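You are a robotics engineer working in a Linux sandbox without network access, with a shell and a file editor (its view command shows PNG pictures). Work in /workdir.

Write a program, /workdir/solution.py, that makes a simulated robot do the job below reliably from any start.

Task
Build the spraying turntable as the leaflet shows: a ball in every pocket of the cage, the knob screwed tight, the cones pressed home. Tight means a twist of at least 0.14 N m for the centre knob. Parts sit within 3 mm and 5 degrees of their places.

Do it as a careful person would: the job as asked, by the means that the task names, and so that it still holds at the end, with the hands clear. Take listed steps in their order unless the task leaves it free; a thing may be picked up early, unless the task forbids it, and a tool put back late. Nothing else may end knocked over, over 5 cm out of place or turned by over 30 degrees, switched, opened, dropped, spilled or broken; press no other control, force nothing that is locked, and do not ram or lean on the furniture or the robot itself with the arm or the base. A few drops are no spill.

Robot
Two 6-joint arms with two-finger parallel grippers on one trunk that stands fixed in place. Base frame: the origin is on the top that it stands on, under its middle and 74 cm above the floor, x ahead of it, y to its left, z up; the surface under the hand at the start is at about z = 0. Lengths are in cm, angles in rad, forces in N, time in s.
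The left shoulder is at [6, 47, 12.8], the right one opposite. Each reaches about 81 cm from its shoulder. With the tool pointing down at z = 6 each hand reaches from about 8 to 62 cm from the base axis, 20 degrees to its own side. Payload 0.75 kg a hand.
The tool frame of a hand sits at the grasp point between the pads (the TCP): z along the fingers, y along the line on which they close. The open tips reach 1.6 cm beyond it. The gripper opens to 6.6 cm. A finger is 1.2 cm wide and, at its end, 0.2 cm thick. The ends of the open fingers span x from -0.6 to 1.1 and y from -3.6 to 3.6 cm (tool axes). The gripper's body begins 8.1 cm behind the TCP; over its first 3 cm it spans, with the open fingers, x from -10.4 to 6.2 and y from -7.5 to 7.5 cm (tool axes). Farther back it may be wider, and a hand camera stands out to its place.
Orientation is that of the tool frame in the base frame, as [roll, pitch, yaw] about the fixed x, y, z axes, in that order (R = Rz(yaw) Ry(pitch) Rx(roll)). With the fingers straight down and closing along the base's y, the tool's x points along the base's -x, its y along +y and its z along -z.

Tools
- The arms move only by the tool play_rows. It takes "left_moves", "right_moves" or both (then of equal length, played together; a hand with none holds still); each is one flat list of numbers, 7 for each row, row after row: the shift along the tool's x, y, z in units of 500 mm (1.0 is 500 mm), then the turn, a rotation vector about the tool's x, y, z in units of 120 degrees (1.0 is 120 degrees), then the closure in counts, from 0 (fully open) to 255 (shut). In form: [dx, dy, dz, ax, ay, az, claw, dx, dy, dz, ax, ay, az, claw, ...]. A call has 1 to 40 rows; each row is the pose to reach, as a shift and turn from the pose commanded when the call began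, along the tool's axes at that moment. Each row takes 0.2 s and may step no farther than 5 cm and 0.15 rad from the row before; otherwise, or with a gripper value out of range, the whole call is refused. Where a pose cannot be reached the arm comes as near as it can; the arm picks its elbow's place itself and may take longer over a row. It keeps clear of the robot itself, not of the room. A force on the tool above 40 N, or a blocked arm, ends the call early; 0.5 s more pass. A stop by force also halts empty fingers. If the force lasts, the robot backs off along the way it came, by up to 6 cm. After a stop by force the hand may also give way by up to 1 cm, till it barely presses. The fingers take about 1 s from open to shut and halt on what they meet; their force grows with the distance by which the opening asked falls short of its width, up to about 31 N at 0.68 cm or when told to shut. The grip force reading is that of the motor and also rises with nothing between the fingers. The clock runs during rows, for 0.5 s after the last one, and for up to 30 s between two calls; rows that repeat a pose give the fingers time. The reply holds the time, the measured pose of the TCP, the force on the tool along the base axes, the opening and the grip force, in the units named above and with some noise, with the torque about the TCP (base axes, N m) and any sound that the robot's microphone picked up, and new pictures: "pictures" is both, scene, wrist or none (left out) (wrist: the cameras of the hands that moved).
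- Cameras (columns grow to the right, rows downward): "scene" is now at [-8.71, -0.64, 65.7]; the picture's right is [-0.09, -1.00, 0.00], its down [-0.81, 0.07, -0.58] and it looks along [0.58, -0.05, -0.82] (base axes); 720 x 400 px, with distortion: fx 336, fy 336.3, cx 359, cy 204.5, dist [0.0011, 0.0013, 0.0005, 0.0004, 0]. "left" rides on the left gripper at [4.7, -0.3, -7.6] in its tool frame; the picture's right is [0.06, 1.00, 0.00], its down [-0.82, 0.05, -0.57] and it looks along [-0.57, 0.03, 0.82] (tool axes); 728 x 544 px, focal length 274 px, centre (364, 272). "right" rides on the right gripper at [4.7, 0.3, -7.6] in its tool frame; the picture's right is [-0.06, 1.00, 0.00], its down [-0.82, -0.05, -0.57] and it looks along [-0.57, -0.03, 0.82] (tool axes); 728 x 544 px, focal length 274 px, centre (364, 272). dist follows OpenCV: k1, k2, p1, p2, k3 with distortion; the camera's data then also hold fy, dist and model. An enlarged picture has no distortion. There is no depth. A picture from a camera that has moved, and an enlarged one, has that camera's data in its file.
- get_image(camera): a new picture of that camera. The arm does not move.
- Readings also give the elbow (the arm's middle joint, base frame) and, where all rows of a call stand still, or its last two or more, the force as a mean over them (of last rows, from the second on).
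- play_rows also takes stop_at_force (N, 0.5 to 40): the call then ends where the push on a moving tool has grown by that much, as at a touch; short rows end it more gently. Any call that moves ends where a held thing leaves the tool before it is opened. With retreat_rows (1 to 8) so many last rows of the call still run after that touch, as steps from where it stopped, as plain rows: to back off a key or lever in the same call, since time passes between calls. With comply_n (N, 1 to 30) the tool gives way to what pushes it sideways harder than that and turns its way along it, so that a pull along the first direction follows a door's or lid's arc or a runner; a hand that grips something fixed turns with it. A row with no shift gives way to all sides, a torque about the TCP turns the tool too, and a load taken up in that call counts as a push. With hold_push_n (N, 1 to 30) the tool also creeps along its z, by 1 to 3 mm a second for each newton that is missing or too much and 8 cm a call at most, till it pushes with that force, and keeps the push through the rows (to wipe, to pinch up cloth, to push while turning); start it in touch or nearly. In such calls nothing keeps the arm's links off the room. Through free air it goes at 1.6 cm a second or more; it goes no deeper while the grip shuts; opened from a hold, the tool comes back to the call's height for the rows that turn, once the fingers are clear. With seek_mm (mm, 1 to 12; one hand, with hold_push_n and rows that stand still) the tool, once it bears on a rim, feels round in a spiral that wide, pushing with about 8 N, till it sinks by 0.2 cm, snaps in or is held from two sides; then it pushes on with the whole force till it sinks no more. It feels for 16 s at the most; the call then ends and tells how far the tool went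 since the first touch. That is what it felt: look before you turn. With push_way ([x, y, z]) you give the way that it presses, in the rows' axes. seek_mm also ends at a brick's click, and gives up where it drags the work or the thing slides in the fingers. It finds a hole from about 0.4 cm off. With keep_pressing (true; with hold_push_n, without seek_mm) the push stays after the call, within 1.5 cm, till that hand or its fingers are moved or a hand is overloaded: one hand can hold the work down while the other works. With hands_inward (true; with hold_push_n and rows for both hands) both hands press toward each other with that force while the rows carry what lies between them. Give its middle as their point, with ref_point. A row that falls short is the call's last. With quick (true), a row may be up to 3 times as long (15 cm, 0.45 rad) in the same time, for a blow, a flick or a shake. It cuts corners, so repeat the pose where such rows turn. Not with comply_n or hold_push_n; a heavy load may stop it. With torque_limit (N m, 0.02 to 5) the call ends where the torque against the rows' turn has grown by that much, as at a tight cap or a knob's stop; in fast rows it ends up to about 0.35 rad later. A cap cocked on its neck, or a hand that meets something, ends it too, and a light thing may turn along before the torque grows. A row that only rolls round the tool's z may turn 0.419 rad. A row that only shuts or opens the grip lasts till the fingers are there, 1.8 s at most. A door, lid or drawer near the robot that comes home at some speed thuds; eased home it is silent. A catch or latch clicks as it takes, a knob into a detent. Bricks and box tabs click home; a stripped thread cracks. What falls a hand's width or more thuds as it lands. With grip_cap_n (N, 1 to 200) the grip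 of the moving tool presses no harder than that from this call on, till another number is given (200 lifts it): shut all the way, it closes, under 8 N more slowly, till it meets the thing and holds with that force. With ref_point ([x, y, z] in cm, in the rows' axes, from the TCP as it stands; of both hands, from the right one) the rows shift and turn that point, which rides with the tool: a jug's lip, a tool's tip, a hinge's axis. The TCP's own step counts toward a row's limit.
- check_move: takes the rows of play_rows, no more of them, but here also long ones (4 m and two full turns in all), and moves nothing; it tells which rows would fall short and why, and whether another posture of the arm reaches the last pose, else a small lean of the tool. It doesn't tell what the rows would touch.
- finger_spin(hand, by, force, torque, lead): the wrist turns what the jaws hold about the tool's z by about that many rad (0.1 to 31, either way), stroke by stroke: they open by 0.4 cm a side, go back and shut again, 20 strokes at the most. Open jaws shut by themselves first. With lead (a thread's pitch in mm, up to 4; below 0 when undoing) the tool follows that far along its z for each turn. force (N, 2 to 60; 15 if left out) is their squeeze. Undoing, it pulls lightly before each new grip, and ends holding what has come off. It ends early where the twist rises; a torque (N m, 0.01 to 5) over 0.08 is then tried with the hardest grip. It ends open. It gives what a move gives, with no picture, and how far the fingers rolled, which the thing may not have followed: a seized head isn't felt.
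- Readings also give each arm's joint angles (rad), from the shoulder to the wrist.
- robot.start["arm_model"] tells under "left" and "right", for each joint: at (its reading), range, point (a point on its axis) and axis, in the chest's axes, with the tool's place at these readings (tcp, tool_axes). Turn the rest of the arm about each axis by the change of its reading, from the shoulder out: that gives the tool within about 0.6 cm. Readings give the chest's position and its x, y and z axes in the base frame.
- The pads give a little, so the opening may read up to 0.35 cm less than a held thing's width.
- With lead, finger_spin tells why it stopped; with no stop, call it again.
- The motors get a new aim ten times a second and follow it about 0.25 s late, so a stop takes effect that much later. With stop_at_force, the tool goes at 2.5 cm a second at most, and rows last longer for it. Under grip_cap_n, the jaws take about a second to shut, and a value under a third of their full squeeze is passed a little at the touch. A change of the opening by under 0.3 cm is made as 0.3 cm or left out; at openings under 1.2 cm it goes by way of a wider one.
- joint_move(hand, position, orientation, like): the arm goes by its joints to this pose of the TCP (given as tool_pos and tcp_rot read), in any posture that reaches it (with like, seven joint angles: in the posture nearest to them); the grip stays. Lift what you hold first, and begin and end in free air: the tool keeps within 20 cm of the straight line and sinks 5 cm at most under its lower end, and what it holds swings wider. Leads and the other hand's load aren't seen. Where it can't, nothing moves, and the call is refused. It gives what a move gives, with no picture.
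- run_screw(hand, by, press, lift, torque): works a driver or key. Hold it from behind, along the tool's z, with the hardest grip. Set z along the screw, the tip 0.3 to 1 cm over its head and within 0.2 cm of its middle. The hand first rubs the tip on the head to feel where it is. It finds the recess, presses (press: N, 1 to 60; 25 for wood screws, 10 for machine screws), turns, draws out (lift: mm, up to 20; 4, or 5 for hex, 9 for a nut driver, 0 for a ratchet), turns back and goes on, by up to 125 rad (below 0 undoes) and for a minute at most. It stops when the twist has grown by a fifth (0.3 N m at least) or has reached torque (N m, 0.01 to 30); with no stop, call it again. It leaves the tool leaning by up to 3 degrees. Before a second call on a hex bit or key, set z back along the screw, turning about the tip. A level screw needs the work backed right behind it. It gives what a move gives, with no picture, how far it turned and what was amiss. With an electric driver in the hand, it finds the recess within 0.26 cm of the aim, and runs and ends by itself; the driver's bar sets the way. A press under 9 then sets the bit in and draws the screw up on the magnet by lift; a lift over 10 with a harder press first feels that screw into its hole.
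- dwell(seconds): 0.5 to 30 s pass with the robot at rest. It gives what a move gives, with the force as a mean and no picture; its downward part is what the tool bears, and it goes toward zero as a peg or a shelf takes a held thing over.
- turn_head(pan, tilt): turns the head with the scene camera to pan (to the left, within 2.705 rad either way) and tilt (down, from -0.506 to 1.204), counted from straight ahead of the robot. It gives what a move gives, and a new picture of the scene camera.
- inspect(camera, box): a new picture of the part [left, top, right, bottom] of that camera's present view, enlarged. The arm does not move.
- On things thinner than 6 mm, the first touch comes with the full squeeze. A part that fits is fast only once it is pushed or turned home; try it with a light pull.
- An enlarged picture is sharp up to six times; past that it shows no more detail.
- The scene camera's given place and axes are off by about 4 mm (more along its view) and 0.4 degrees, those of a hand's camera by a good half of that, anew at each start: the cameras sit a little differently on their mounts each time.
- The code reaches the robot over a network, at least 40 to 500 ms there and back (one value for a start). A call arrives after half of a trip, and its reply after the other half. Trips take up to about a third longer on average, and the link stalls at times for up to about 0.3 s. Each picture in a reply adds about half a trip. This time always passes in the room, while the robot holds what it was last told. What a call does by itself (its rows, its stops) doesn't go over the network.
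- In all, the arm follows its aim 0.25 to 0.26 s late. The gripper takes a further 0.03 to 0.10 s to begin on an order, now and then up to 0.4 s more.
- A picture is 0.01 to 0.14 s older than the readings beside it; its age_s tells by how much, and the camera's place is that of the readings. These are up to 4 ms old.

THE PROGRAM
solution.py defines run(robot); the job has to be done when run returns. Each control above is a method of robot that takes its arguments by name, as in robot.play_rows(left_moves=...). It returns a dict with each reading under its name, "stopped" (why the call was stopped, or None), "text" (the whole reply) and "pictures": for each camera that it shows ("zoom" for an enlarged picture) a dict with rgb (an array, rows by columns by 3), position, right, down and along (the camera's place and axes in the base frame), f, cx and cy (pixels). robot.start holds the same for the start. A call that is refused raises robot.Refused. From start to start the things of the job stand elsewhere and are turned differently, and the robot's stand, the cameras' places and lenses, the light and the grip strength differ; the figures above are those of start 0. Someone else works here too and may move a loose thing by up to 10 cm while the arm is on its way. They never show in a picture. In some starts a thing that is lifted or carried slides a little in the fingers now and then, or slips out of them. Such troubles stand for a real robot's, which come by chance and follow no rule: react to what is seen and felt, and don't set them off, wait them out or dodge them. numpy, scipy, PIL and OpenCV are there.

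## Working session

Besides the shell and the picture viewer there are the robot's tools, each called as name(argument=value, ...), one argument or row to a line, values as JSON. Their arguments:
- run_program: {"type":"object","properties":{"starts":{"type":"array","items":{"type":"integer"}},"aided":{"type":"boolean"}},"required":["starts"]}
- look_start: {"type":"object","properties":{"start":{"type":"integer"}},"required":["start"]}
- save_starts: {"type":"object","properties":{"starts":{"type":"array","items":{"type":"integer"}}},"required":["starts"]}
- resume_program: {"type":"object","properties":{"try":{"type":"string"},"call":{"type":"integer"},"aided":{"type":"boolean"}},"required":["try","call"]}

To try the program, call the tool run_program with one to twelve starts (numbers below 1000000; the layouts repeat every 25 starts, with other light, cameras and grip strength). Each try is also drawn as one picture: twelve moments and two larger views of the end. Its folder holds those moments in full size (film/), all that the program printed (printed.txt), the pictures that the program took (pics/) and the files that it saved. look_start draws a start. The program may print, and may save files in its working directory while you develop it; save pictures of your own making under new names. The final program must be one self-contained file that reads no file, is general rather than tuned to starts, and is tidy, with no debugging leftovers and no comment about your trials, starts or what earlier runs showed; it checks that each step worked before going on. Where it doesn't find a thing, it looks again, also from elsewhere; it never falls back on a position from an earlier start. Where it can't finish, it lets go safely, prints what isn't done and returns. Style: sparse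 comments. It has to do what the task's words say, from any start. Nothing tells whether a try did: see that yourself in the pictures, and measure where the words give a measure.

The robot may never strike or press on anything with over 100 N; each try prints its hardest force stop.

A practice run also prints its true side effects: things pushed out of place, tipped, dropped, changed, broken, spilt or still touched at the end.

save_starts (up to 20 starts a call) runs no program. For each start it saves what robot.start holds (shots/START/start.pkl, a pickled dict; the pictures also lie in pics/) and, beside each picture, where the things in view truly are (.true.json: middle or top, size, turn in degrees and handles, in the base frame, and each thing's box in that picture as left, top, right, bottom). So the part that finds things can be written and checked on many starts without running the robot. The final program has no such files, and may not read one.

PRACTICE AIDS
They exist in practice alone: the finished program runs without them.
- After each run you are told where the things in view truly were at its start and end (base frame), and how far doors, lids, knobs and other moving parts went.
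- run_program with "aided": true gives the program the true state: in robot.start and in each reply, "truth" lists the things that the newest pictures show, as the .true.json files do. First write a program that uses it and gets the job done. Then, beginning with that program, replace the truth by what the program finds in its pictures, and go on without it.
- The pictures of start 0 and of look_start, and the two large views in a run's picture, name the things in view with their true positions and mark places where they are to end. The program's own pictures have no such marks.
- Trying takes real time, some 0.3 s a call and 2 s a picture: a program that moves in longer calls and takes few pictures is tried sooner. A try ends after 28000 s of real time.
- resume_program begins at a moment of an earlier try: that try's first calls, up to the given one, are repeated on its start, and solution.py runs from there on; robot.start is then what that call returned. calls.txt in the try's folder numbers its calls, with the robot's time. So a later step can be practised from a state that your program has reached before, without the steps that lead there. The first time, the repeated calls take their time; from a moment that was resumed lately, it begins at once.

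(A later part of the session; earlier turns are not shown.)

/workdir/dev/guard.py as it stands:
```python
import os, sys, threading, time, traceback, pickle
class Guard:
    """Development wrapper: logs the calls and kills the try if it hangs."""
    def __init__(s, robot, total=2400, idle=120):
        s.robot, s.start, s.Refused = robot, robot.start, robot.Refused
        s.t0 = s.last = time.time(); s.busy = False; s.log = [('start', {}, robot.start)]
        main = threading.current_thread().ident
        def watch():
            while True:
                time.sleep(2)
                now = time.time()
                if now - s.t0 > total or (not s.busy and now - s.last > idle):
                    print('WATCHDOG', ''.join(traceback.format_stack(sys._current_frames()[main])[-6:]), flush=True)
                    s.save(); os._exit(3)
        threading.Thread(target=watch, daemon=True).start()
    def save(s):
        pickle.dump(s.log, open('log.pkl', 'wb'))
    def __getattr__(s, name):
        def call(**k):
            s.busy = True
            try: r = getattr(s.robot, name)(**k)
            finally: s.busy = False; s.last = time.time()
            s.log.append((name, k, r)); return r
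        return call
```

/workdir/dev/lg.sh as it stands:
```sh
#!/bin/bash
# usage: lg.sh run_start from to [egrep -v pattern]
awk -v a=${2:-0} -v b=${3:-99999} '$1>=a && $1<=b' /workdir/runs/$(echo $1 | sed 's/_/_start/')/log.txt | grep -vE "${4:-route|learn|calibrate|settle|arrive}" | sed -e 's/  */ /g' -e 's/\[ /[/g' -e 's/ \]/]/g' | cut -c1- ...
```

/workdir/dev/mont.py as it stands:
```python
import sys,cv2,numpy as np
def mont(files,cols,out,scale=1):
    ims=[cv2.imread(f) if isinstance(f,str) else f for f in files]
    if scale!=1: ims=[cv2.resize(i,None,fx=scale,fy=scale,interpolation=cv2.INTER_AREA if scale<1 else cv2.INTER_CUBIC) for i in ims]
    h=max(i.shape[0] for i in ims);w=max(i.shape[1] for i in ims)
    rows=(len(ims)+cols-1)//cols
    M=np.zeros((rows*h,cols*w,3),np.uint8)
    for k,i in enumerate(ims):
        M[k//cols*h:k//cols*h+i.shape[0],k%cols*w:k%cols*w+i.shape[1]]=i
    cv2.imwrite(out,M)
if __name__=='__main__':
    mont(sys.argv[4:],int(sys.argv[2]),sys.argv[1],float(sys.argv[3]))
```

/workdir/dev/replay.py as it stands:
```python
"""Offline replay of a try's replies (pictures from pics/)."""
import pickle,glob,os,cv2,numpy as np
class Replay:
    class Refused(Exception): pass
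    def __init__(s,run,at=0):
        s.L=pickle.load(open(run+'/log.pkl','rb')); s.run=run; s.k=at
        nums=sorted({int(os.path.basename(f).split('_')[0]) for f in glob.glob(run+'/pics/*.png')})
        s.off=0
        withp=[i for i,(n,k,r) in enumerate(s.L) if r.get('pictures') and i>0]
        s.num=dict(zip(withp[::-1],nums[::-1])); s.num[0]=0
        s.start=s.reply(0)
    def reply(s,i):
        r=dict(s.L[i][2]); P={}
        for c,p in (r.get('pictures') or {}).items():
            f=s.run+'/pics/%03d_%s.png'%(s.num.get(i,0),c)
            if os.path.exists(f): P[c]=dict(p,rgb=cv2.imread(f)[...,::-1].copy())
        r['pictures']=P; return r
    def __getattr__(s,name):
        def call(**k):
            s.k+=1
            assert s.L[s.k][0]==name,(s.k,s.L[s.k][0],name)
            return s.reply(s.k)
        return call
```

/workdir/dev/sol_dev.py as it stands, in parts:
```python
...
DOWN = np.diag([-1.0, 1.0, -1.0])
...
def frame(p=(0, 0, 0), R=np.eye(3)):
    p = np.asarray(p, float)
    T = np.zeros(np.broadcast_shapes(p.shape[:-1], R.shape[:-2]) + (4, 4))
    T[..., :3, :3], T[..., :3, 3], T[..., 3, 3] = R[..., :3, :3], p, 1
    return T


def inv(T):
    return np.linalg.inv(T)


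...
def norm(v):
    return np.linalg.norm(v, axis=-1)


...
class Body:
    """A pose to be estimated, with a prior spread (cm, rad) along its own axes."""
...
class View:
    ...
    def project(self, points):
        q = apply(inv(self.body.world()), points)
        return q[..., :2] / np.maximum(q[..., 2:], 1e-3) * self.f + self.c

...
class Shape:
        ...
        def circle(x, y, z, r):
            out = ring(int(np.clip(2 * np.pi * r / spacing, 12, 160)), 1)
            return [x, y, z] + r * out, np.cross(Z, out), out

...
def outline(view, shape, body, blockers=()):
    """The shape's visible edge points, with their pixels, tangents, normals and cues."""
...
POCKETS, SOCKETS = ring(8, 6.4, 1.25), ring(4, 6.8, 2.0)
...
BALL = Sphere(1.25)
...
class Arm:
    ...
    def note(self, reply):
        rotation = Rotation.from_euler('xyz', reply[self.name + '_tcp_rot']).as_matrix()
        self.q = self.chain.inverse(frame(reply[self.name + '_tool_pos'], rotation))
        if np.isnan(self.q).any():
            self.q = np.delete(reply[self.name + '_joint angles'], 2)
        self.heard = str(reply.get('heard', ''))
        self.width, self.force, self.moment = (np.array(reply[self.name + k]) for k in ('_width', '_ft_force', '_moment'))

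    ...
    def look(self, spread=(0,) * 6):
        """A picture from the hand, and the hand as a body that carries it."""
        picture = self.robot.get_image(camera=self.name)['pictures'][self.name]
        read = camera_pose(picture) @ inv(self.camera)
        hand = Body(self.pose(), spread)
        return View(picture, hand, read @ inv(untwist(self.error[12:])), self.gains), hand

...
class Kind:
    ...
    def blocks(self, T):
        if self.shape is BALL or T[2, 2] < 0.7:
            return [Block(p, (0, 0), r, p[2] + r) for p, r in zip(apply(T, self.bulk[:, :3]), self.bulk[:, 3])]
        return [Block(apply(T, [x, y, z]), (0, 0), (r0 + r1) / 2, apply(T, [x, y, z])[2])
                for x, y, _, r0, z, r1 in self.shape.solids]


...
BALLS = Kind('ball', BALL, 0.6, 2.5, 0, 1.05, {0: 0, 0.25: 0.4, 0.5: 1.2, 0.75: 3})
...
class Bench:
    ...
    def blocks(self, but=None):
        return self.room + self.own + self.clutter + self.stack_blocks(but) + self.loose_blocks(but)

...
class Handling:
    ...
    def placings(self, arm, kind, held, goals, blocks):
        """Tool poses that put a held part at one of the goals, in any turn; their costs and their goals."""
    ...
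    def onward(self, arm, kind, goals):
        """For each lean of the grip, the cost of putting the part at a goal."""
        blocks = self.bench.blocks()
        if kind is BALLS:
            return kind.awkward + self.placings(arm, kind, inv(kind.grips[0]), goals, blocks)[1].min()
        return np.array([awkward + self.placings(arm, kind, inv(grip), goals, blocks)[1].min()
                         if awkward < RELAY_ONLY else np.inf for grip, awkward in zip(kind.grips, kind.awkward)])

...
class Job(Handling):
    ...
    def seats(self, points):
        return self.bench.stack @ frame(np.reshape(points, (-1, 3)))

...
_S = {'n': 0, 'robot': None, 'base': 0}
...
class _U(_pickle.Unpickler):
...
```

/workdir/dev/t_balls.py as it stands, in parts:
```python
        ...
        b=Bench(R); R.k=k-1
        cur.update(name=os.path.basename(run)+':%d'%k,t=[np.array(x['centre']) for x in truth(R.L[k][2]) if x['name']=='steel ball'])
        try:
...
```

```bash
cd /workdir; ls runs/042_start37/seen | grep -E "^1[5-9]" | tr '\n' ' '; W=230 dev/lg.sh 042_37 156 205 "pocket|disc |arrive|learn" | head -40; ls runs/042_start54/seen | head -30 | tr '\n' ' ';  W=200 dev/lg.sh 042_54 41 75 "pocket|disc |arrive|learn|settle|slide" | head -30
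```

```text
152_8_aim.jpg 152_9_aim.jpg 158_0_take.jpg 175_1_seats.jpg 175_2_survey.jpg 177_3_take.jpg 185_4_aim.jpg 185_5_aim.jpg 191_6_take.jpg 156 ===== ball clock 231.60 real 320.92
156 plan ball 1.17 left [27.75 37.16 1.25] lean 0.00 False
156 route left [27.81 37.4 7.8] 0.38 [0.39 -0.29 2.4 0.06 1.02 1.76]
158 ball seen 0.50161284 0.27 [0.14 -1.19 0.]
161 grip 2.11 [0.26 -0.03 0.86]
162 SETBACK the left arm stopped in row 3 (left hand): the held thing left the tool; the commanded pose is now the measured one 
162 ===== round clock 241.00 real 330.57
165 route left [36. 50. 32.] 0.00 [-0.14 -0.18 1.46 0.06 1.85 -0.08]
175 watch 0.64 [0.02 0.26 0. 0. 0. -0.19]
175 survey [27.59 -1.15 1.4] {'platter': array([[25.45, -37.68, 0.]]), 'ball': array([[45.22, 8.41, 1.25], [36.41, 66.63, 1.25]]), 'knob': array([[43.72, 1.4 , 0.]]), 'cone': array([[35.44, -17.31, 2.15], [59.66, -29.85, 2.15], [4
175 ===== ball clock 250.00 real 352.23
175 plan ball 1.84 left [45.22 8.41 1.25] lean 0.00 False
175 route left [45.04 8.23 7.8] 0.41 [0.77 0.73 0.96 0.06 1.45 -1.53]
177 ball seen 0.57394296 0.75 [-0.12 -0.04 0.]
180 settle [-0.29 0.02 1.49] [-0.03 -7.28 8.46 0.99 -6.43 -3.58]
181 grip 2.35 [0.24 0.05 0.99]
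182 carry 2.44 1 [0. 0. -1.]
182 route left [32.94 -4.56 5.69] 0.40 [1.08 0.92 0.67 0.06 1.54 -1.22]
184 watch 0.55 [-0.01 -0.03 0. 0. 0. -0.04]
185 aim [0.59 0.59 0.82] hand [-0.41 -0.19 1.62 -0.08 0.18 0.03] stack [0. -0. -0. -0.14 -0.02 -0.06] grip [-0.13 0.07 -0.38 0. 0. 0.]
187 ball down [-1.52 -0.37 0.65]
189 ===== ball clock 273.80 real 374.24
189 relay 30.06 30.25
189 plan ball 30.06 left [36.41 66.63 1.25] lean 0.50 False
189 route left [38.57 66.63 7.18] 9.75 [-0.47 0.46 1.54 -0.15 1.59 -0.37]
191 ball seen 0.6837288 0.84 [-0.05 -0.1 0.]
194 settle [-0.24 -4.62 -3.09] [6.48 2.01 9.32 8.15 -6. 12.34]
195 settle [-0.14 -4.48 -2.75] [7.54 2.61 7.75 6.03 -3.72 13.46]
196 settle [0.13 -4.28 -2.81] [8. 5.71 3.77 5.08 0.18 5.9]
197 settle [0.11 -4.08 -2.69] [7.93 7.01 1.77 4.36 2.74 5.87]
198 settle [0.01 -3.97 -2.78] [7.82 6.99 2.2 3.87 2.18 5.01]
199 grip 2.35 [0.24 0.48 0.89]
200 carry 6.70 0 [-0. -0. -1.]
200 route left [28.94 -7.34 5.59] 2.87 [1.16 0.99 0.54 0.06 1.61 -1.93]
202 watch 0.44 [0.01 0.05 -0. 0. -0. 1.08]
203 aim [0.46 0.45 0.95] hand [0.36 0.16 -0.17 -0.04 0.18 -0.29] stack [-0.05 0.04 -0.18 -0.13 -0.03 -0.27] grip [-0.24 0.03 1.07 0. -0. 0.]
205 settle [2.03 -2.06 8.01] [-1.51 -2.06 -22.76 -1. 10.8 -1.98]
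010_1_seats.jpg 010_2_survey.jpg 013_3_cal.jpg 015_4_cal.jpg 017_5_cal.jpg 019_6_cal.jpg 021_7_cal.jpg 023_8_cal.jpg 025_9_cal.jpg 029_0_cal.jpg 031_1_cal.jpg 033_2_cal.jpg 035_3_cal.jpg 037_4_cal.jpg 039_5_cal.jpg 041_6_cal.jpg 043_7_take.jpg 051_8_aim.jpg 051_9_aim.jpg 069_0_seats.jpg 069_1_survey.jpg 071_2_take.jpg 078_3_aim.jpg 078_4_aim.jpg 094_5_seats.jpg 094_6_survey.jpg 101_7_take.jpg 108_8_aim.jpg 108_9_aim.jpg 115_0_take.jpg 41 calibrate right 0.96 0.00 [-0.45 -0.15 0.48 -0. 0.12 -0.04] [0.99 1.01 1.]
41 ===== the cage on the base clock 76.90 real 104.78
41 plan cage 2.17 right [18.17 12.46 0.] lean 0.25 False
41 route right [16.99 12.02 8.11] 972.14 [1.48 0.94 0.57 -0.25 1.51 -2.07]
43 cage seen 0.79 [0.05 -0.02 -0.02] [-0. -0. 1.] [0. 0. 1.] [0.79]
46 grip 3.94 [-0.19 0.04 2.71]
47 carry 0.00 0 [0.12 -0.21 -0.97]
47 route right [27. -15.46 12.68] 0.38 [1.11 0.2 1.68 -0.23 1.4 -0.98]
50 watch 0.44 [-0.11 0.03 0. 0. 0. 0.]
51 aim [0. 0.73 0.51 0.47] hand [0.92 -0.47 0.7 -0.12 -0.13 0.22] stack [-0.03 0. 0.05 -0.01 0.02 -0.] grip [-0.66 0.14 -0.01 -0.19 0.03 -0.04]
52 hover [-0.46 -0.49 -4.08]
53 enter 0.55 [0.16 0.75 4.99] [-0.1 -1.5 2.3]
54 enter 0.90 [-0.08 0.81 10.03] [0.7 -0.7 -0.1]
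60 ===== round clock 103.50 real 148.42
60 route right [36. -45. 34.] 0.00 [0.08 -0.15 1.36 -0.03 1.93 0.04]
69 watch 0.88 [0.02 0.25 0. 0. 0. -0.]
69 survey [27.24 -15.84 1.4] {'platter': array([[27.32, -49.35, 0.]]), 'ball': array([[39.41, 5.6 , 2.35], [45.21, -12.5 , 1.25], [30.54, 24.86, 1.25], [22.94, 0.52, 1.25], [50.46, 13.15, 1.25], [33.2
69 ===== ball clock 108.80 real 167.31
69 plan ball 1.66 right [22.94 0.52 1.25] lean 0.00 False
69 route right [23.01 0.76 7.8] 0.00 [1.25 0.58 1.22 -0.02 1.33 -0.11]
71 ball seen 0.5999049 0.97 [0. -0.04 0.]
74 grip 2.35 [0.13 -0.1 0.68]
75 carry 18.49 0 [-0. -0.68 -0.73]
75 route right [28.87 -21.47 5.11] 13.38 [1.06 0.52 1.62 -0.37 1.67 -0.47]
```

```bash
cd /workdir; python3 dev/mont.py m1.png 2 0.9 runs/042_start37/seen/158_0_take.jpg runs/042_start37/seen/191_6_take.jpg runs/042_start54/seen/078_3_aim.jpg runs/042_start54/seen/078_4_aim.jpg; sed -n 140,290p src/b_vision.py
```

```text
    def hides(self, eye, points):
        return norm(np.cross(points, unit(eye - points))) < self.radius

    def edges(self, eye, spacing):
        sight, sin = unit(eye), min(self.radius / norm(eye), 0.99)
        out = ring(int(np.clip(2 * np.pi * self.radius / spacing, 32, 160)), 1) @ swing(Z, sight).T
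        points = self.radius * (sin * sight + np.sqrt(1 - sin ** 2) * out)
        return points, np.cross(sight, out), out, np.tile(ANY, (len(out), 1))


def outline(view, shape, body, blockers=()):
    """The shape's visible edge points, with their pixels, tangents, normals and cues."""
    W, eye = body.world(), view.eye()
    P, T, N, cue = shape.edges(apply(inv(W), eye), 4 * norm(eye - W[:3, 3]) / view.f)
    world = apply(W, P)
    uv = view.project(world)
    tangent = unit(view.project(apply(W, P + 0.01 * T)) - uv)
    normal = tangent[:, ::-1] * [1, -1]
    normal *= np.sign(((view.project(apply(W, P + 0.01 * N)) - uv) * normal).sum(1))[:, None]
    keep = view.inside(uv, 4)
    for other, at in blockers:
        back = inv(at.world())
        keep &= ~other.hides(apply(back, eye), apply(back, world))
    return [a[keep] for a in (P, uv, tangent, normal, cue)]


def contrast(view, uv, tangent, normal, cue, gap):
    """How well edges show at these pixels, from 0 to 1."""
    across, along = (view.sample(uv - gap * d) - view.sample(uv + gap * d) for d in (normal, tangent))
    fall = np.maximum((across * cue).sum(-1), 0) if cue.any() else norm(across) / 2
    return (fall / (fall + norm(along) + 4)).mean(-1)


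def slide(view, shape, T, span):
    """Try the outline at every place within span across the line of sight; gives the best score and pose."""
    _, uv, *edge = (a[::1 + len(a) // 90] for a in outline(view, shape, Body(T)))
    if len(uv) < 12:
        return 0.0, T
    C = view.body.world()
    scale = view.f / apply(inv(C), T[:3, 3])[2]
    steps = np.linspace(-span, span, 2 * min(int(span * scale), 24) + 1) * scale
    shifts = np.stack(np.meshgrid(steps, steps), -1).reshape(-1, 2)
    score = contrast(view, uv + shifts[:, None], *edge, max(1.2, steps[1] - steps[0]))
    return score.max(), shifted(T, C[:3, :2] @ shifts[score.argmax()] / scale)


def spin(view, shape, T):
    """The turn of a disc about its axis in which its seats show best, empty or taken."""
    if shape not in SEATINGS:
        return T
    seats, looks = SEATINGS[shape]
    angles = around(48 * len(seats)) - np.pi / len(seats)
    gap = max(0.2 * view.f / norm(T[:3, 3] - view.eye()), 1.5)

    def score(place):
        edges = [outline(view, look, Body(place @ frame(lift * Z)))[1:] for look, lift in looks]
        return max(contrast(view, *edge, gap) if len(edge[0]) else 0 for edge in edges)

    scores = np.reshape([score(place) for place in T @ frame(R=about(Z, angles)) @ frame(seats[0])], (-1, 48))
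    return T @ frame(R=about(Z, angles[np.argmax(scores.sum(0) - 0.1 * abs(angles[:48]))]))


def trace(view, shape, body, reach, blockers=()):
    """The picture's edges near the shape's: model points, their pixels and normals, and how many were sought."""
    P, uv, tangent, normal, cue = outline(view, shape, body, blockers)
    if not len(P):
        return P, uv, normal, 0
    s = np.arange(-reach - 1.5, reach + 1.6, 0.5)
    line = uv[:, None] + s[:, None] * normal[:, None]
    colour = sum(view.sample(line + k * tangent[:, None]) for k in (-1.2, 0, 1.2)) / 3
    change = colour[:, :-4] - colour[:, 4:]
    fall = (change * cue[:, None]).sum(2) if cue.any() else norm(change) / 2
    a, b, c, s = fall[:, :-2], fall[:, 1:-1], fall[:, 2:], s[3:-3]
    score = np.where((b >= a) & (b > c) & (b > 4), np.sqrt(abs(b)), 0) * np.exp(-0.5 * (s / reach) ** 2)
    rows, best = np.arange(len(P)), score.argmax(1)
    a, b, c = a[rows, best], b[rows, best], c[rows, best]
    offset = s[best] + 0.25 * (a - c) / np.minimum(a - 2 * b + c, -1e-6)
    ok = score[rows, best] > 0
    return P[ok], (uv + offset[:, None] * normal)[ok], normal[ok], len(P)


def fit(sights, reaches=(10, 6, 3, 2, 2)):
    """Move all free bodies till the shapes lie on the edges in the pictures.

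    A sight is (view, shape, body[, blockers]). Gives, for each, the share of its edge points that agree.
    """
    bodies = []
    for view, _, body, *_ in sights:
        bodies += [b for b in dict.fromkeys(body.chain() + view.body.chain()) if b.spread.any() and b not in bodies]
    spread = np.concatenate([b.spread for b in bodies])
    for reach in reaches:
        traces = [trace(view, shape, body, reach, *rest) for view, shape, body, *rest in sights]
        for scale in (reach / 2, reach / 3, reach / 4):
            away = np.concatenate([twist(inv(b.prior) @ b.T) for b in bodies]) / np.maximum(spread, 1e-9)
            H, g, shares = np.eye(len(spread)), -away * (spread > 0), []
            for (view, _, body, *_), (P, uv, normal, sought) in zip(sights, traces):
                world, C = apply(body.world(), P), view.body.world()
                q = apply(inv(C), world)
                error = ((uv - view.project(world)) * normal).sum(1)
                grad = np.c_[normal, -(normal * q[:, :2]).sum(1) / q[:, 2]] * view.f / q[:, 2:] @ C[:3, :3].T
                J = np.zeros((len(P), len(bodies), 6))
                for k, b in enumerate(bodies):
                    B, sign = b.world(), (b in body.chain()) - (b in view.body.chain())
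                    if sign:
                        J[:, k] = sign * np.c_[grad @ B[:3, :3], np.cross(world - B[:3, 3], grad) @ B[:3, :3]]
                J = J.reshape(len(P), len(spread)) * spread
                w = 1 / (1 + (error / scale) ** 2) ** 2 / (2 * scale) ** 2
                H += J.T @ (J * w[:, None])
                g += J.T @ (w * error)
                shares.append((abs(error) < 1).sum() / max(sought, 20))
            for b, step in zip(bodies, (np.linalg.solve(H, g) * spread).reshape(-1, 6)):
                b.T = b.T @ untwist(step)
    cov = inv(H) * np.outer(spread, spread)
    for k, b in enumerate(bodies):
        b.cov = cov[6 * k:6 * k + 6, 6 * k:6 * k + 6]
    return shares


def best_fit(views, shape, guesses, spread, reaches, parent=None):
    """Fit the shape from each guess; gives the best share of agreeing edges and its pose."""
    bodies = [Body(T, spread, parent) for T in guesses]
    shares = [np.mean(fit([(view, shape, body) for view in views], reaches)) for body in bodies]
    return max(shares), bodies[np.argmax(shares)].T


# ---------------------------------------------------------------- the parts

ANY, LIGHT = np.zeros(3), np.ones(3) / 3
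BLUE, YELLOW, GREEN = np.array([-0.7, 0, 0.7]), np.array([0.4, 0.3, -0.7]), np.array([-1.2, 2.4, -1.2])
POCKETS, SOCKETS = ring(8, 6.4, 1.25), ring(4, 6.8, 2.0)
PEG = 0.95
BASE = Shape([(0, 0, 0, 9.5, 1.4, 9.5), (0, 0, 1.4, 0.75, 6.7, 0.75), (0, 0, 6.7, 0.4, 7.6, 0.4)],
             [(0, 0, 1.4, 5.49, -LIGHT), (0, 0, 1.4, 7.31, LIGHT)], -GREEN, 1)
CAGE = Shape([(0, 0, 0, 8.3, 0.9, 8.3), (0, 0, 0.9, 1.9, 2.4, 1.9)],
             [(x, y, 0.9, 1.27, -BLUE) for x, y, _ in POCKETS] + [(0, 0, 2.4, 0.82, -LIGHT)], BLUE, 1, 8)
PLATTER = Shape([(0, 0, 0, 9.8, 0.9, 9.8), (0, 0, 0.9, 1.9, 2.7, 1.9)]
                + [(x, y, 0.9, 1.2, z, 1.2) for x, y, z in SOCKETS],
                [(*socket, r, cue) for socket in SOCKETS for r, cue in ((0.535, -LIGHT), (1.19, LIGHT))]
                + [(0, 0, 2.7, 0.8, -LIGHT), (0, 0, 2.7, 1.91, LIGHT), (0, 0, 0.9, 9.79, LIGHT)], LIGHT, 1, 4)
BALL = Sphere(1.25)
KNOB = Shape([(0, 0, 0, 1.55, 1.55, 1.55), (0, 0, 1.55, 1.55, 1.8, 1.35)], outline=-LIGHT - GREEN)
CONE = Shape([(0, 0, 0, 0.41, 0.28, 0.5), (0, 0, 0.28, 0.5, PEG, 0.5), (0, 0, PEG, 1.3, 2.5, 1.3),
              (0, 0, 2.5, 1.3, 5.18, 0.19), (0, 0, 5.18, 0.19, 5.3, 0.1)], outline=YELLOW)
POCKET = Shape([(0, 0, -1, 1.27, 0, 1.27)], [(0, 0, 0, 1.27, -BLUE)])
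SOCKET = Shape([(0, 0, -1, 1.2, 0, 1.2)], [(0, 0, 0, 0.535, -LIGHT), (0, 0, 0, 1.19, LIGHT)])
SEATINGS = {CAGE: (POCKETS, [(POCKET, -0.35), (BALL, 0)]), PLATTER: (SOCKETS, [(SOCKET, 0), (CONE, 0.2 - PEG)])}
```

View /workdir/m1.png

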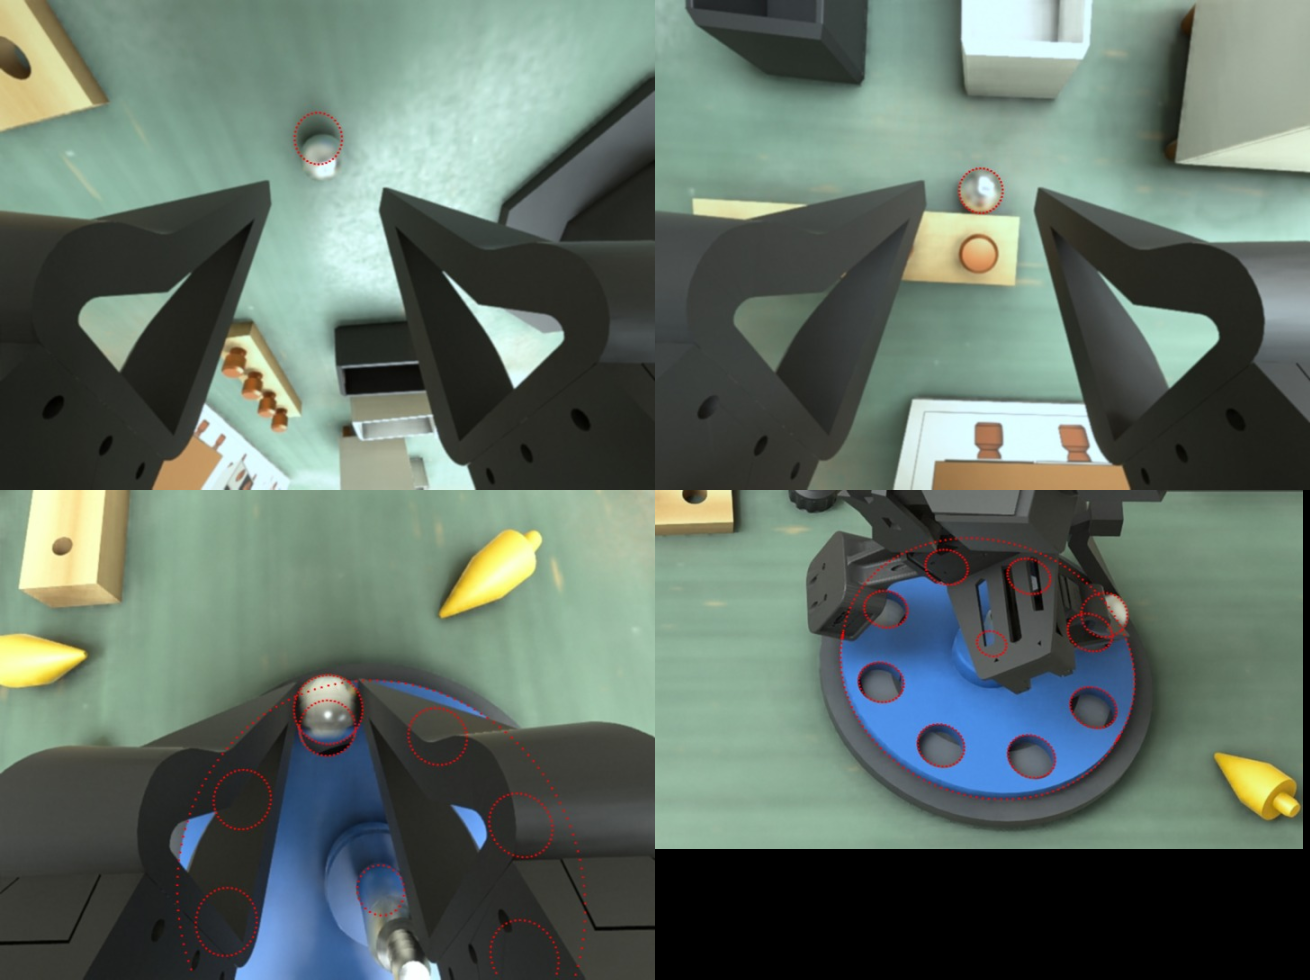

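```bash
cd /workdir; cat > /tmp/t1.py <<'E'
import sys,os,time
sys.path.insert(0,'/workdir/dev'); os.chdir('/tmp')
import numpy as np, sol_dev as S
from replay import Replay
from sol_dev import *
S.say=lambda *a:None
np.set_printoptions(precision=2,suppress=True,linewidth=200)
def load(run,n):
    R=Replay('/workdir/runs/'+run); S._S['robot']=R
    return S._U(open('/workdir/runs/%s/state/%d.pkl'%(run,n),'rb')).load(),R
def desc(b): return inv(b.back)[:2,3].round(1).tolist(),b.half.round(1).tolist(),round(float(b.radius),1),round(float(b.top),1)
if __name__=='__main__':
  for n in (41,69):
    job,R=load('042_start54',n); b=job.bench
    print([desc(x) for x in b.room+b.clutter]); print(b.stack[:3,3])
  arm=job.arms[1]; seats=job.seats(POCKETS+0.45*Z)
  print(job.onward(arm,BALLS,seats))
  for held in (inv(BALLS.grips[3]), frame([0.13,0,0.68],DOWN)):
    arm.load=BALLS; arm.held=held; print(held[:3,3])
    tools,cost,which=job.placings(arm,BALLS,held,seats,b.blocks())
    print(cost.reshape(8,24,-1).min(1))
E
python3 /tmp/t1.py; grep -h "^[0-9]* carry" runs/042_start*/log.txt | awk '{print int($3/4)*4}' | sort -n | uniq -c | tr '\n' ' '; echo; grep -h "^[0-9]* carry" runs/035_start*/log.txt | awk '{print int($3/4)*4}' | sort -n | uniq -c | tr '\n' ' '; echo; grep -h "^[0-9]* grip 2.3" runs/042_start*/log.txt | tr -d '[]' | awk '{print $6}' | sort -n | awk '{a[NR]=$1} END{print a[1],a[int(NR*.1)],a[int(NR*.5)],a[int(NR*.9)],a[NR]}'
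```

```text
[([40.0, -122.4], [99.0, 49.0], 0.0, 99.0), ([119.6, 0.0], [50.0, 199.0], 0.0, 99.0), ([59.9, -15.8], [9.7, 21.0], 0.3, 26.5), ([59.5, 70.5], [9.7, 21.0], 0.3, 26.5), ([41.4, 7.9], [5.0, 9.3], 0.0, 1.2), ([39.2, 45.3], [9.7, 2.8], 0.0, 1.6), ([43.1, -40.8], [2.8, 10.4], 0.0, 1.6), ([26.8, 42.3], [4.2, 4.6], 0.0, 7.0)]
[ 27.25 -15.89   0.  ]
[([40.0, -122.0], [99.0, 49.0], 0.0, 99.0), ([119.2, 0.0], [50.0, 199.0], 0.0, 99.0), ([59.4, -15.8], [9.7, 21.0], 0.3, 26.5), ([59.2, 70.2], [9.7, 21.0], 0.3, 26.5), ([41.4, 7.9], [5.0, 9.3], 0.0, 1.2), ([39.2, 45.2], [9.6, 2.8], 0.0, 1.6), ([43.0, -40.8], [2.7, 10.4], 0.0, 1.6), ([26.8, 42.3], [4.2, 4.6], 0.0, 7.0)]
[ 27.24 -15.84   1.4 ]
[3.98 2.18 1.38 0.98 1.38 2.18 3.98]
[0.25 0.   1.05]
[[13.22  7.91  3.93  0.98  2.77  5.08  8.81]
 [13.22  7.91  3.93  0.98  2.77  5.08  8.81]
 [13.22  7.91  3.93  0.98  2.77  5.08  8.81]
 [13.22  7.91  3.93  0.98  2.77  5.08  8.81]
 [13.22  7.91  3.93  0.98  2.77  5.08  8.81]
 [13.22  7.91  3.93  0.98  2.77  5.08  8.81]
 [13.22  7.91  3.93  0.98  2.77  5.08  8.81]
 [13.22  7.91  3.93  0.98  2.77  5.08  8.81]]
[0.13 0.   0.68]
[[44.15 39.99 32.29 21.64 22.49 20.72 18.57]
 [44.15 39.99 32.29 21.64 22.49 20.72 18.57]
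 [44.15 39.99 32.29 21.64 22.49 20.72 18.57]
 [44.15 39.99 32.29 21.64 22.49 20.72 18.57]
 [44.15 39.99 32.29 21.64 22.49 20.72 18.57]
 [44.15 39.99 32.29 21.64 22.49 20.72 18.57]
 [44.15 39.99 32.29 21.64 22.49 20.72 18.57]
 [44.15 39.99 32.29 21.64 22.49 20.72 18.57]]
    158 0      25 4      14 8       6 12       2 16       2 20       1 32 
    182 0      17 4       4 8 
0.53 0.82 0.96 1.07 1.23
```

```bash
cd /workdir; for r in 035 042; do grep -h "^[0-9]* grip 2.3" runs/${r}_start*/log.txt | tr -d '[]' | awk '{print $6}' | sort -n | awk '{a[NR]=$1} END{print NR,a[1],a[int(NR*.1)],a[int(NR*.25)],a[int(NR*.5)],a[int(NR*.9)],a[NR]}'; done; diff <(sed -n '/def cost/,/def route/p' src_bak4/d_arm.py) <(sed -n '/def cost/,/def route/p' src/d_arm.py);  W=200 dev/lg.sh 042_54 69 75 "pocket|disc |survey" | head; for s in 104 38 46 54; do grep -E "^[0-9]* (grip 2.3|carry)" runs/042_start$s/log.txt | tr -d '[]' | awk '$2=="grip"{z=$6} $2=="carry"&&z{printf "%s:%s ", z,$3; z=""}'; echo; done; grep -h "ball seen" runs/04[12]_start*/log.txt runs/035_start*/log.txt | tr -d '[]' | awk '{d=sqrt($6^2+$7^2); if (d>0.6 || $5<0.4) print $1,$4,$5,$6,$7,$8}' | tr '\n' '|'
```

```text
97 0.88 0.93 0.97 1.04 1.14 1.31
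103 0.53 0.82 0.88 0.96 1.07 1.23
1,2c1,5
<     def cost(self, q, opening, blocks, loaded=False):
<         """How unfit each posture is: 1 is a little awkward, 10 and more is near or in a collision."""
---
>     def cost(self, q, opening, blocks, stray=None):
>         """How unfit each posture is: 1 is a little awkward, 10 and more is near or in a collision.
> 
>         On a route, stray is how far the moving arm may be off each posture, and what it holds counts too.
>         """
6,9c9,11
<         q = q[ok]
<         centres, radii, wanted = self.spheres(q, opening, loaded)
<         gap = centres[..., 2] - radii
<         lowest, radii = gap - wanted, np.broadcast_to(radii, gap.shape)
---
>         centres, radii, wanted = self.spheres(q[ok], opening, stray is not None)
>         q, stray, gap = q[ok], 0 if stray is None else stray[ok, None], centres[..., 2] - radii
>         lowest, radii = gap - np.maximum(wanted, stray), np.broadcast_to(radii, gap.shape)
13c15
<         crowding = 12 * (np.maximum(1 - gap / wanted, 0) ** 2).max(1)
---
>         crowding = (12 * np.maximum(1 - gap / wanted, 0) ** 2 + np.clip(stray - gap, 0, stray) ** 2).max(1)
69 watch 0.88 [0.02 0.25 0. 0. 0. -0.]
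69 ===== ball clock 108.80 real 167.31
69 plan ball 1.66 right [22.94 0.52 1.25] lean 0.00 False
69 route right [23.01 0.76 7.8] 0.00 [1.25 0.58 1.22 -0.02 1.33 -0.11]
70 arrive right [-2.45 -1.04 -3.43 -2.59 0.84 2.92] [1. 1. -1. 1. -1. -1.] [0. 18.06 18.89 33.78 23.5 -0.] None [0. -1.02 -0.59 -0.01 -0. -0.]
71 ball seen 0.5999049 0.97 [0. -0.04 0.]
74 grip 2.35 [0.13 -0.1 0.68]
75 carry 18.49 0 [-0. -0.68 -0.73]
75 route right [28.87 -21.47 5.11] 13.38 [1.06 0.52 1.62 -0.37 1.67 -0.47]
1.14:0.01 0.98:2.81 1.05:0.92 1.23:0.00 0.73:20.47 0.93:13.01 1.:0.00 0.9:6.28 1.:0.00 1.04:1.26 
0.92:5.16 0.81:11.10 0.83:10.10 0.88:7.02 0.77:14.22 0.92:5.37 0.77:13.98 0.83:14.00 
1.17:0.00 1.06:0.78 0.97:3.08 0.66:22.29 0.85:8.61 0.95:3.92 0.84:0.00 0.88:7.25 1.06:0.00 1.01:1.86 
0.68:18.49 1.08:0.46 0.85:8.67 0.94:4.34 1.18:0.00 0.53:34.72 0.91:10.69 0.84:15.40 1.02:0.00 0.97:3.09 
89 0.5640602 0.38 -0.36 -0.39 0.|76 0.5464748 0.38 -0.08 -0.04 0.|281 0.3390723 0.25 0.77 1.7 -0.|312 0.32321894 0.11 1.79 0.5 -0.|343 0.2939483 0.09 1.01 -1.17 -0.|578 0.7095886 0.41 1.47 -0.04 -2.3|180 0.50721335 0.53 0.45 -0.42 0.|78 0.51564586 0.38 -0.22 -0.13 0.|91 0.5098837 0.30 -0.55 -0.05 0.|158 0.50161284 0.27 0.14 -1.19 0.|106 0.5102217 0.22 -0.26 -0.11 0.|179 0.49667212 0.37 -0.22 -0.38 0.|153 0.52653575 0.25 -0.22 -0.27 0.|167 0.47595984 0.28 0.21 0.1 0.|181 0.4918694 0.28 0.02 0.02 0.|88 0.5751416 0.37 -0.08 0.01 -0.|215 0.612266 0.62 0.82 0.1 -2.3|234 0.6074775 0.56 0.76 0.16 -2.3|106 0.49491835 0.38 -0.49 -0.37 0.|157 0.5187379 0.56 -0.04 -0.6 0.|72 0.5166257 0.31 0.13 -0.59 0.|160 0.5092633 0.35 -0.22 -0.21 0.|173 0.48264354 0.33 -0.61 0.18 0.|163 0.5332024 0.36 -0.22 -0.1 0.|88 0.52978814 0.24 0.11 -0.4 0.|88 0.49681193 0.28 -0.37 -0.19 0.|182 0.5505381 0.37 -0.25 -0.03 0.|75 0.6014361 0.51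 -1.03 -0.42 -0.|101 0.50141525 0.36 -0.25 -0.13 0.|145 0.4776241 0.37 -0.29 -0.08 -0.|77 0.5381217 0.36 0.03 -0.5 0.|180 0.55514306 0.39 0.01 -0.2 0.|100 0.51264346 0.39 -0.27 0.13 0.|72 0.549712 0.39 -0.24 -0.05 0.|
```

```bash
cd /workdir; ls -la --time-style=full-iso -d src_bak*/f_job.py runs/035_start39 runs/036_start104 runs/034_start0 | awk '{print $6,$7,$9}'; ls runs/035_start39; diff src_bak3/d_arm.py src/d_arm.py | head -70; python3 - <<'E'
import pickle,glob,numpy as np
for r in ('035','036','042'):
    out=[]
    for run in sorted(glob.glob('/workdir/runs/%s_start*'%r)):
        try: L=pickle.load(open(run+'/log.pkl','rb'))
        except Exception: continue
        for l in open(run+'/log.txt'):
            w=l.split()
            if w[1]=='grip' and w[2].startswith('2.3'):
                n=int(w[0]); s='left' if 'left_moves' in L[n][1] else 'right'
                out.append((L[n][2][s+'_tool_pos'][2]-L[n-1][2][s+'_tool_pos'][2],float(w[-1].strip(']'))))
    if out: print(r,np.percentile(out,[0,10,50,90,100],axis=0).round(2).T)
E
```

```text
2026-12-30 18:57:48.987850191 runs/034_start0
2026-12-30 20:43:14.564152593 runs/035_start39
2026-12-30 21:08:32.168225144 runs/036_start104
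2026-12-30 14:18:37.027829206 src_bak1/f_job.py
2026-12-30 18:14:45.837671396 src_bak2/f_job.py
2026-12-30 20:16:37.393662747 src_bak3/f_job.py
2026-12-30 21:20:08.383202296 src_bak4/f_job.py
calls.txt
film
film.png
log.pkl
log.txt
pics
printed.txt
seen
solution.py
state
6c6
< FULL_WIDTH = 6.6
---
> FULL_WIDTH, STRAY = 6.6, 2.5
126c126
<     def look(self, spread=(0,) * 6, box=None):
---
>     def look(self, spread=(0,) * 6):
128,131c128
<         if box is None:
<             picture = self.robot.get_image(camera=self.name)['pictures'][self.name]
<         else:
<             picture = self.robot.inspect(camera=self.name, box=box)['pictures']['zoom']
---
>         picture = self.robot.get_image(camera=self.name)['pictures'][self.name]
288,289c285,289
<     def cost(self, q, opening, blocks, loaded=False):
<         """How unfit each posture is: 1 is a little awkward, 10 and more is near or in a collision."""
---
>     def cost(self, q, opening, blocks, stray=None):
>         """How unfit each posture is: 1 is a little awkward, 10 and more is near or in a collision.
> 
>         On a route, stray is how far the moving arm may be off each posture, and what it holds counts too.
>         """
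293,296c293,295
<         q = q[ok]
<         centres, radii, wanted = self.spheres(q, opening, loaded)
<         gap = centres[..., 2] - radii
<         lowest, radii = gap - wanted, np.broadcast_to(radii, gap.shape)
---
>         centres, radii, wanted = self.spheres(q[ok], opening, stray is not None)
>         q, stray, gap = q[ok], 0 if stray is None else stray[ok, None], centres[..., 2] - radii
>         lowest, radii = gap - np.maximum(wanted, stray), np.broadcast_to(radii, gap.shape)
300c299
<         crowding = 12 * (np.maximum(1 - gap / wanted, 0) ** 2).max(1)
---
>         crowding = (12 * np.maximum(1 - gap / wanted, 0) ** 2 + np.clip(stray - gap, 0, stray) ** 2).max(1)
309,310c308,309
<         t = np.arange(1, 25)[:, None] / 24
<         direct = self.q + t * (self.posture(goal) - self.q)
---
>         phase = np.linspace(0, np.pi, 41)[1:, None]
>         direct = self.q + (1 - np.cos(phase)) / 2 * (self.posture(goal) - self.q)
313c312
<         poses, bump = self.pose(direct), np.minimum(2 * np.sin(np.pi * t), 1)
---
>         poses, bump = self.pose(direct), np.minimum(2 * np.sin(phase), 1)
314a314
>         stray = np.minimum(0.5 * np.minimum(apart(self.pose(), poses), apart(goal, poses)), STRAY)
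318,319c318,319
<             if (abs(np.diff(np.r_[[self.q], path], axis=0)) < 0.5).all():
<                 cost = self.cost(path, opening, blocks, True).sum() + 0.15 * (lift + pull)
---
>             if 0.15 * (lift + pull) < least and (abs(np.diff(np.r_[[self.q], path], axis=0)) < 0.6).all():
>                 cost = self.cost(path, opening, blocks, stray).sum() + 0.15 * (lift + pull)
322,323d321
<             if least < 0.3:
<                 breakTraceback (most recent call last):
  File "<stdin>", line 11, in <module>
ValueError: could not convert string to float: ''
```

```bash
cd /workdir; diff <(sed -n '/def take(/,/def check_hold/p' runs/035_start39/solution.py) <(sed -n '/def take(/,/def check_hold/p' runs/042_start54/solution.py); diff <(grep -A22 "^class Kind" runs/035_start39/solution.py) <(grep -A22 "^class Kind" runs/042_start54/solution.py); python3 - <<'E'
import pickle,glob,numpy as np
for r in ('035','042'):
  for run in sorted(glob.glob('/workdir/runs/%s_start*'%r)):
    out=[]
    L=pickle.load(open(run+'/log.pkl','rb'))
    for l in open(run+'/log.txt'):
        w=l.replace('[',' ').replace(']',' ').split()
        if w[1]=='grip' and w[2].startswith('2.3'):
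            n=int(w[0]); s='left' if 'left_moves' in L[n][1] else 'right'
            out.append('%s%.2f/%.2f'%(s[0],L[n][2][s+'_tool_pos'][2]-L[n-1][2][s+'_tool_pos'][2],float(w[-1])))
    if r=='042' or run[-2:] in('39','40','42'): print(run[-12:],*out)
E
```

```text
5d4
<         self.travel(arm, standoff(part @ grip))
6a6
>         self.travel(arm, standoff(part @ grip))
23d22
<         held = inv(arm.pose()) @ seen
24a24
>         held = inv(arm.pose()) @ seen
27c27,28
<         arm.load, arm.held = kind, frame(middle, swing(held[:3, 2], unit(held[:3, 2] * [1, 0, 1])) @ held[:3, :3]) @ frame(-kind.middle)
---
>         squared = swing(held[:3, 2], unit(held[:3, 2] * [1, 0, 1])) @ held[:3, :3]
>         arm.load, arm.held = kind, frame(middle, squared) @ frame(-kind.middle)
28a30,32
>         outward = (apply(seen, kind.bulk[:, :3]) - bench.stack[:3, 3]) * [1, 1, 0]
>         if bench.top is PLATTERS and seen[2, 3] < SEAT[PLATTERS] and (norm(outward) - kind.bulk[:, 3]).min() < 10.5:
>             arm.go(shifted(arm.pose(), unit(outward.mean(0)) + 0.4 * Z), 0.7)  # out from under the platter's rim
2c2,5
<     """A kind of part: its shape, its width in the grip, and the leans of the hand that can take it."""
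---
>     """A kind of part: its shape, its width in the grip, and how awkward each lean of the hand is on it.
> 
>     A lean that costs RELAY_ONLY or more can fetch the part but cannot fit it.
>     """
8,9c11,13
<         inset = np.outer(0.25 * abs(np.sin(self.leans)) * (shape is CONE) - depth, Z) - 0.25 * X * (shape is not KNOB)
<         self.grips = frame(self.middle, about(Y, self.leans) @ DOWN) @ frame(inset)
---
>         deeper = {CONE: 0.25, KNOB: -0.4}.get(shape, 0) * abs(np.sin(self.leans))
>         off_axis = 0.25 * ((self.leans != 0) | (shape is not KNOB))
>         self.grips = frame(self.middle, about(Y, self.leans) @ DOWN) @ frame(np.outer(deeper - depth, Z) - np.outer(off_axis, X))
20,23d23
<         if self.shape is BALL or T[2, 2] < 0.7:
<             return [Block(p, (0, 0), r, p[2] + r) for p, r in zip(apply(T, self.bulk[:, :3]), self.bulk[:, 3])]
<         return [Block(apply(T, [x, y, z]), (0, 0), (r0 + r1) / 2, apply(T, [x, y, z])[2])
<                 for x, y, _, r0, z, r1 in self.shape.solids]
/035_start39 l-0.08/1.14 r0.00/1.17 r0.65/0.92 l-0.13/0.97 r-0.01/1.07 l-0.09/0.97 l-0.07/1.02 l-0.16/1.12 r0.13/0.95
/035_start40 l-0.05/1.09 l-0.02/1.11 l-0.07/1.14 l0.04/1.07 l-0.09/0.97 l-0.36/1.07 r-0.07/0.94 l-0.04/1.07
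/035_start42 l-0.08/1.18 l-0.11/1.08 l-0.04/1.04 l-0.06/1.09 l0.12/0.88 l-0.09/1.05 l0.01/0.92 l-0.16/0.90
042_start104 r0.06/1.14 r-0.13/0.98 r-0.04/1.05 r0.12/1.23 l-0.41/0.73 l-0.11/0.93 l-0.16/1.00 r0.01/0.90 l-0.05/1.00 r-0.09/1.04
042_start119 r-0.08/1.04 r-0.06/0.96 l-0.13/1.00 l-0.07/0.94 l-0.05/1.06 l-0.18/0.82 l-0.09/1.02 l-0.29/0.90
/042_start37 l-0.03/0.97 l-0.14/0.85 l0.09/1.00 l-0.09/0.85 l-0.02/0.98 l-0.10/0.96 l0.09/0.99 l-0.42/0.89
/042_start38 l-0.02/0.92 l-0.28/0.81 l-0.24/0.83 l-0.13/0.88 l-0.15/0.77 l-0.13/0.92 r-0.16/0.77 l-0.28/0.83
/042_start43 l-0.13/0.78 l-0.19/0.95 l0.16/1.13 l-0.10/0.97 r-0.18/0.97 l-0.08/0.98 l-0.07/0.84 l0.09/1.04 r0.02/0.97
/042_start44 r-0.12/1.05 r-0.15/0.80 l-0.10/0.98 l-0.11/0.97 l-0.13/0.94 l-0.05/1.05 l-0.09/1.04 l-0.02/1.17
/042_start45 l-0.17/0.99 l0.08/0.99 l-0.09/1.00 l0.04/0.92 l-0.08/0.92 r0.00/1.01 l-0.11/0.94 l-0.10/0.92
/042_start46 r-0.02/1.17 r-0.05/1.06 r-0.07/0.97 r-0.42/0.66 r-0.30/0.85 r-0.13/0.95 l-0.13/0.84 r-0.11/0.88 l-0.10/1.06 r-0.02/1.01
/042_start48 l-0.17/0.88 l-0.02/0.89 l-0.16/0.91 l-0.05/0.88 l0.05/1.09 r-0.04/0.98 l-0.07/0.89 l-0.01/0.97
/042_start49 l-0.04/1.08 l-0.07/0.94 l-0.14/0.86 l-0.07/1.12 l-0.06/1.07 r0.01/0.94 l0.08/1.12 l0.02/0.90
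/042_start50 l-0.15/0.82 l-0.02/0.93 l-0.13/1.02 l-0.15/0.83 l-0.03/1.00 r-0.15/1.03 r-0.19/1.03 r-0.08/1.06
/042_start54 r-0.39/0.68 r-0.06/1.08 r-0.22/0.85 r-0.02/0.94 r0.08/1.18 l-0.49/0.53 l-0.05/0.91 l-0.15/0.84 l-0.07/1.02 r-0.15/0.97
```

```bash
cd /workdir; cat > dev/t_ballset.py <<'E'
"""collect the close pictures of balls"""
import sys,glob,re,pickle
sys.path.insert(0,'/tmp')
from t1 import *
out=[]
for run in sorted(sum((glob.glob('/workdir/runs/'+p) for p in sys.argv[1:]),[])):
    R=Replay(run); S._S['robot']=R; st=None
    for l in open(run+'/log.txt'):
        w=l.replace('[',' ').replace(']',' ').split()
        if w[1]=='=====' and os.path.exists(run+'/state/%s.pkl'%w[0]): st=w[0]
        if w[1:3]==['plan','ball']: side=w[4]; p=np.array(w[5:8],float)
        if w[1:3]==['ball','seen'] and st:
            n=int(w[0]); job=S._U(open(run+'/state/%s.pkl'%st,'rb')).load(); arm=job.arms[side=='right']
            arm.note(R.L[n-1][2]); R.k=n-1; v,_=arm.look(); v.rgb=v.rgb.clip(0,255).astype(np.uint8)
            T=R.L[n][2].get('truth') or []; T=T['things'] if isinstance(T,dict) else T
            t=min([np.array(x['centre']) for x in T if x['name']=='steel ball'],key=lambda c:norm(c-p),default=np.full(3,99.))
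            out.append((os.path.basename(run)+':%d'%n,v,p,t,np.array(w[3:8],float)))
pickle.dump(out,open('/tmp/ballset.pkl','wb')); print(len(out))
E
python3 dev/t_ballset.py "042_start*" "035_start*" "034_start*"; cat > /tmp/t2.py <<'E'
import sys,pickle
sys.path.insert(0,'/tmp')
from t1 import *
D=pickle.load(open('/tmp/ballset.pkl','rb'))
D=[d for d in D if d[4][0]>0.43]
e=np.array([norm(d[4][2:4]) for d in D]); print(np.percentile(e,[50,75,90,95,99]))
ims=[]
for d in sorted(D,key=lambda d:d[4][1]-norm(d[4][2:4])*.5)[:24]:
    n,v,p,t,s=d; u=v.project(p[None])[0]; im=cv2.getRectSubPix(v.rgb,(110,110),tuple(u))[...,::-1]; im=cv2.resize(im,None,fx=2,fy=2)
    for q,c in ((p,(255,0,0)),(p+s[2:],(0,0,255))):
        for x in outline(v,BALL,Body(frame(q)))[1][::2]: cv2.circle(im,tuple(((x-u)*2+110).astype(int).tolist()),1,c,-1)
    cv2.putText(im,'%s %.2f %.2f'%(n.replace('start',''),*s[:2]),(2,12),0,0.42,(0,0,0)); ims.append(im)
cv2.imwrite('/workdir/m1.png',np.vstack([np.hstack(ims[i:i+6]) for i in range(0,24,6)]))
E
python3 /tmp/t2.py
```

```text
297
[0.14 0.27 0.45 0.57 1.12]
```

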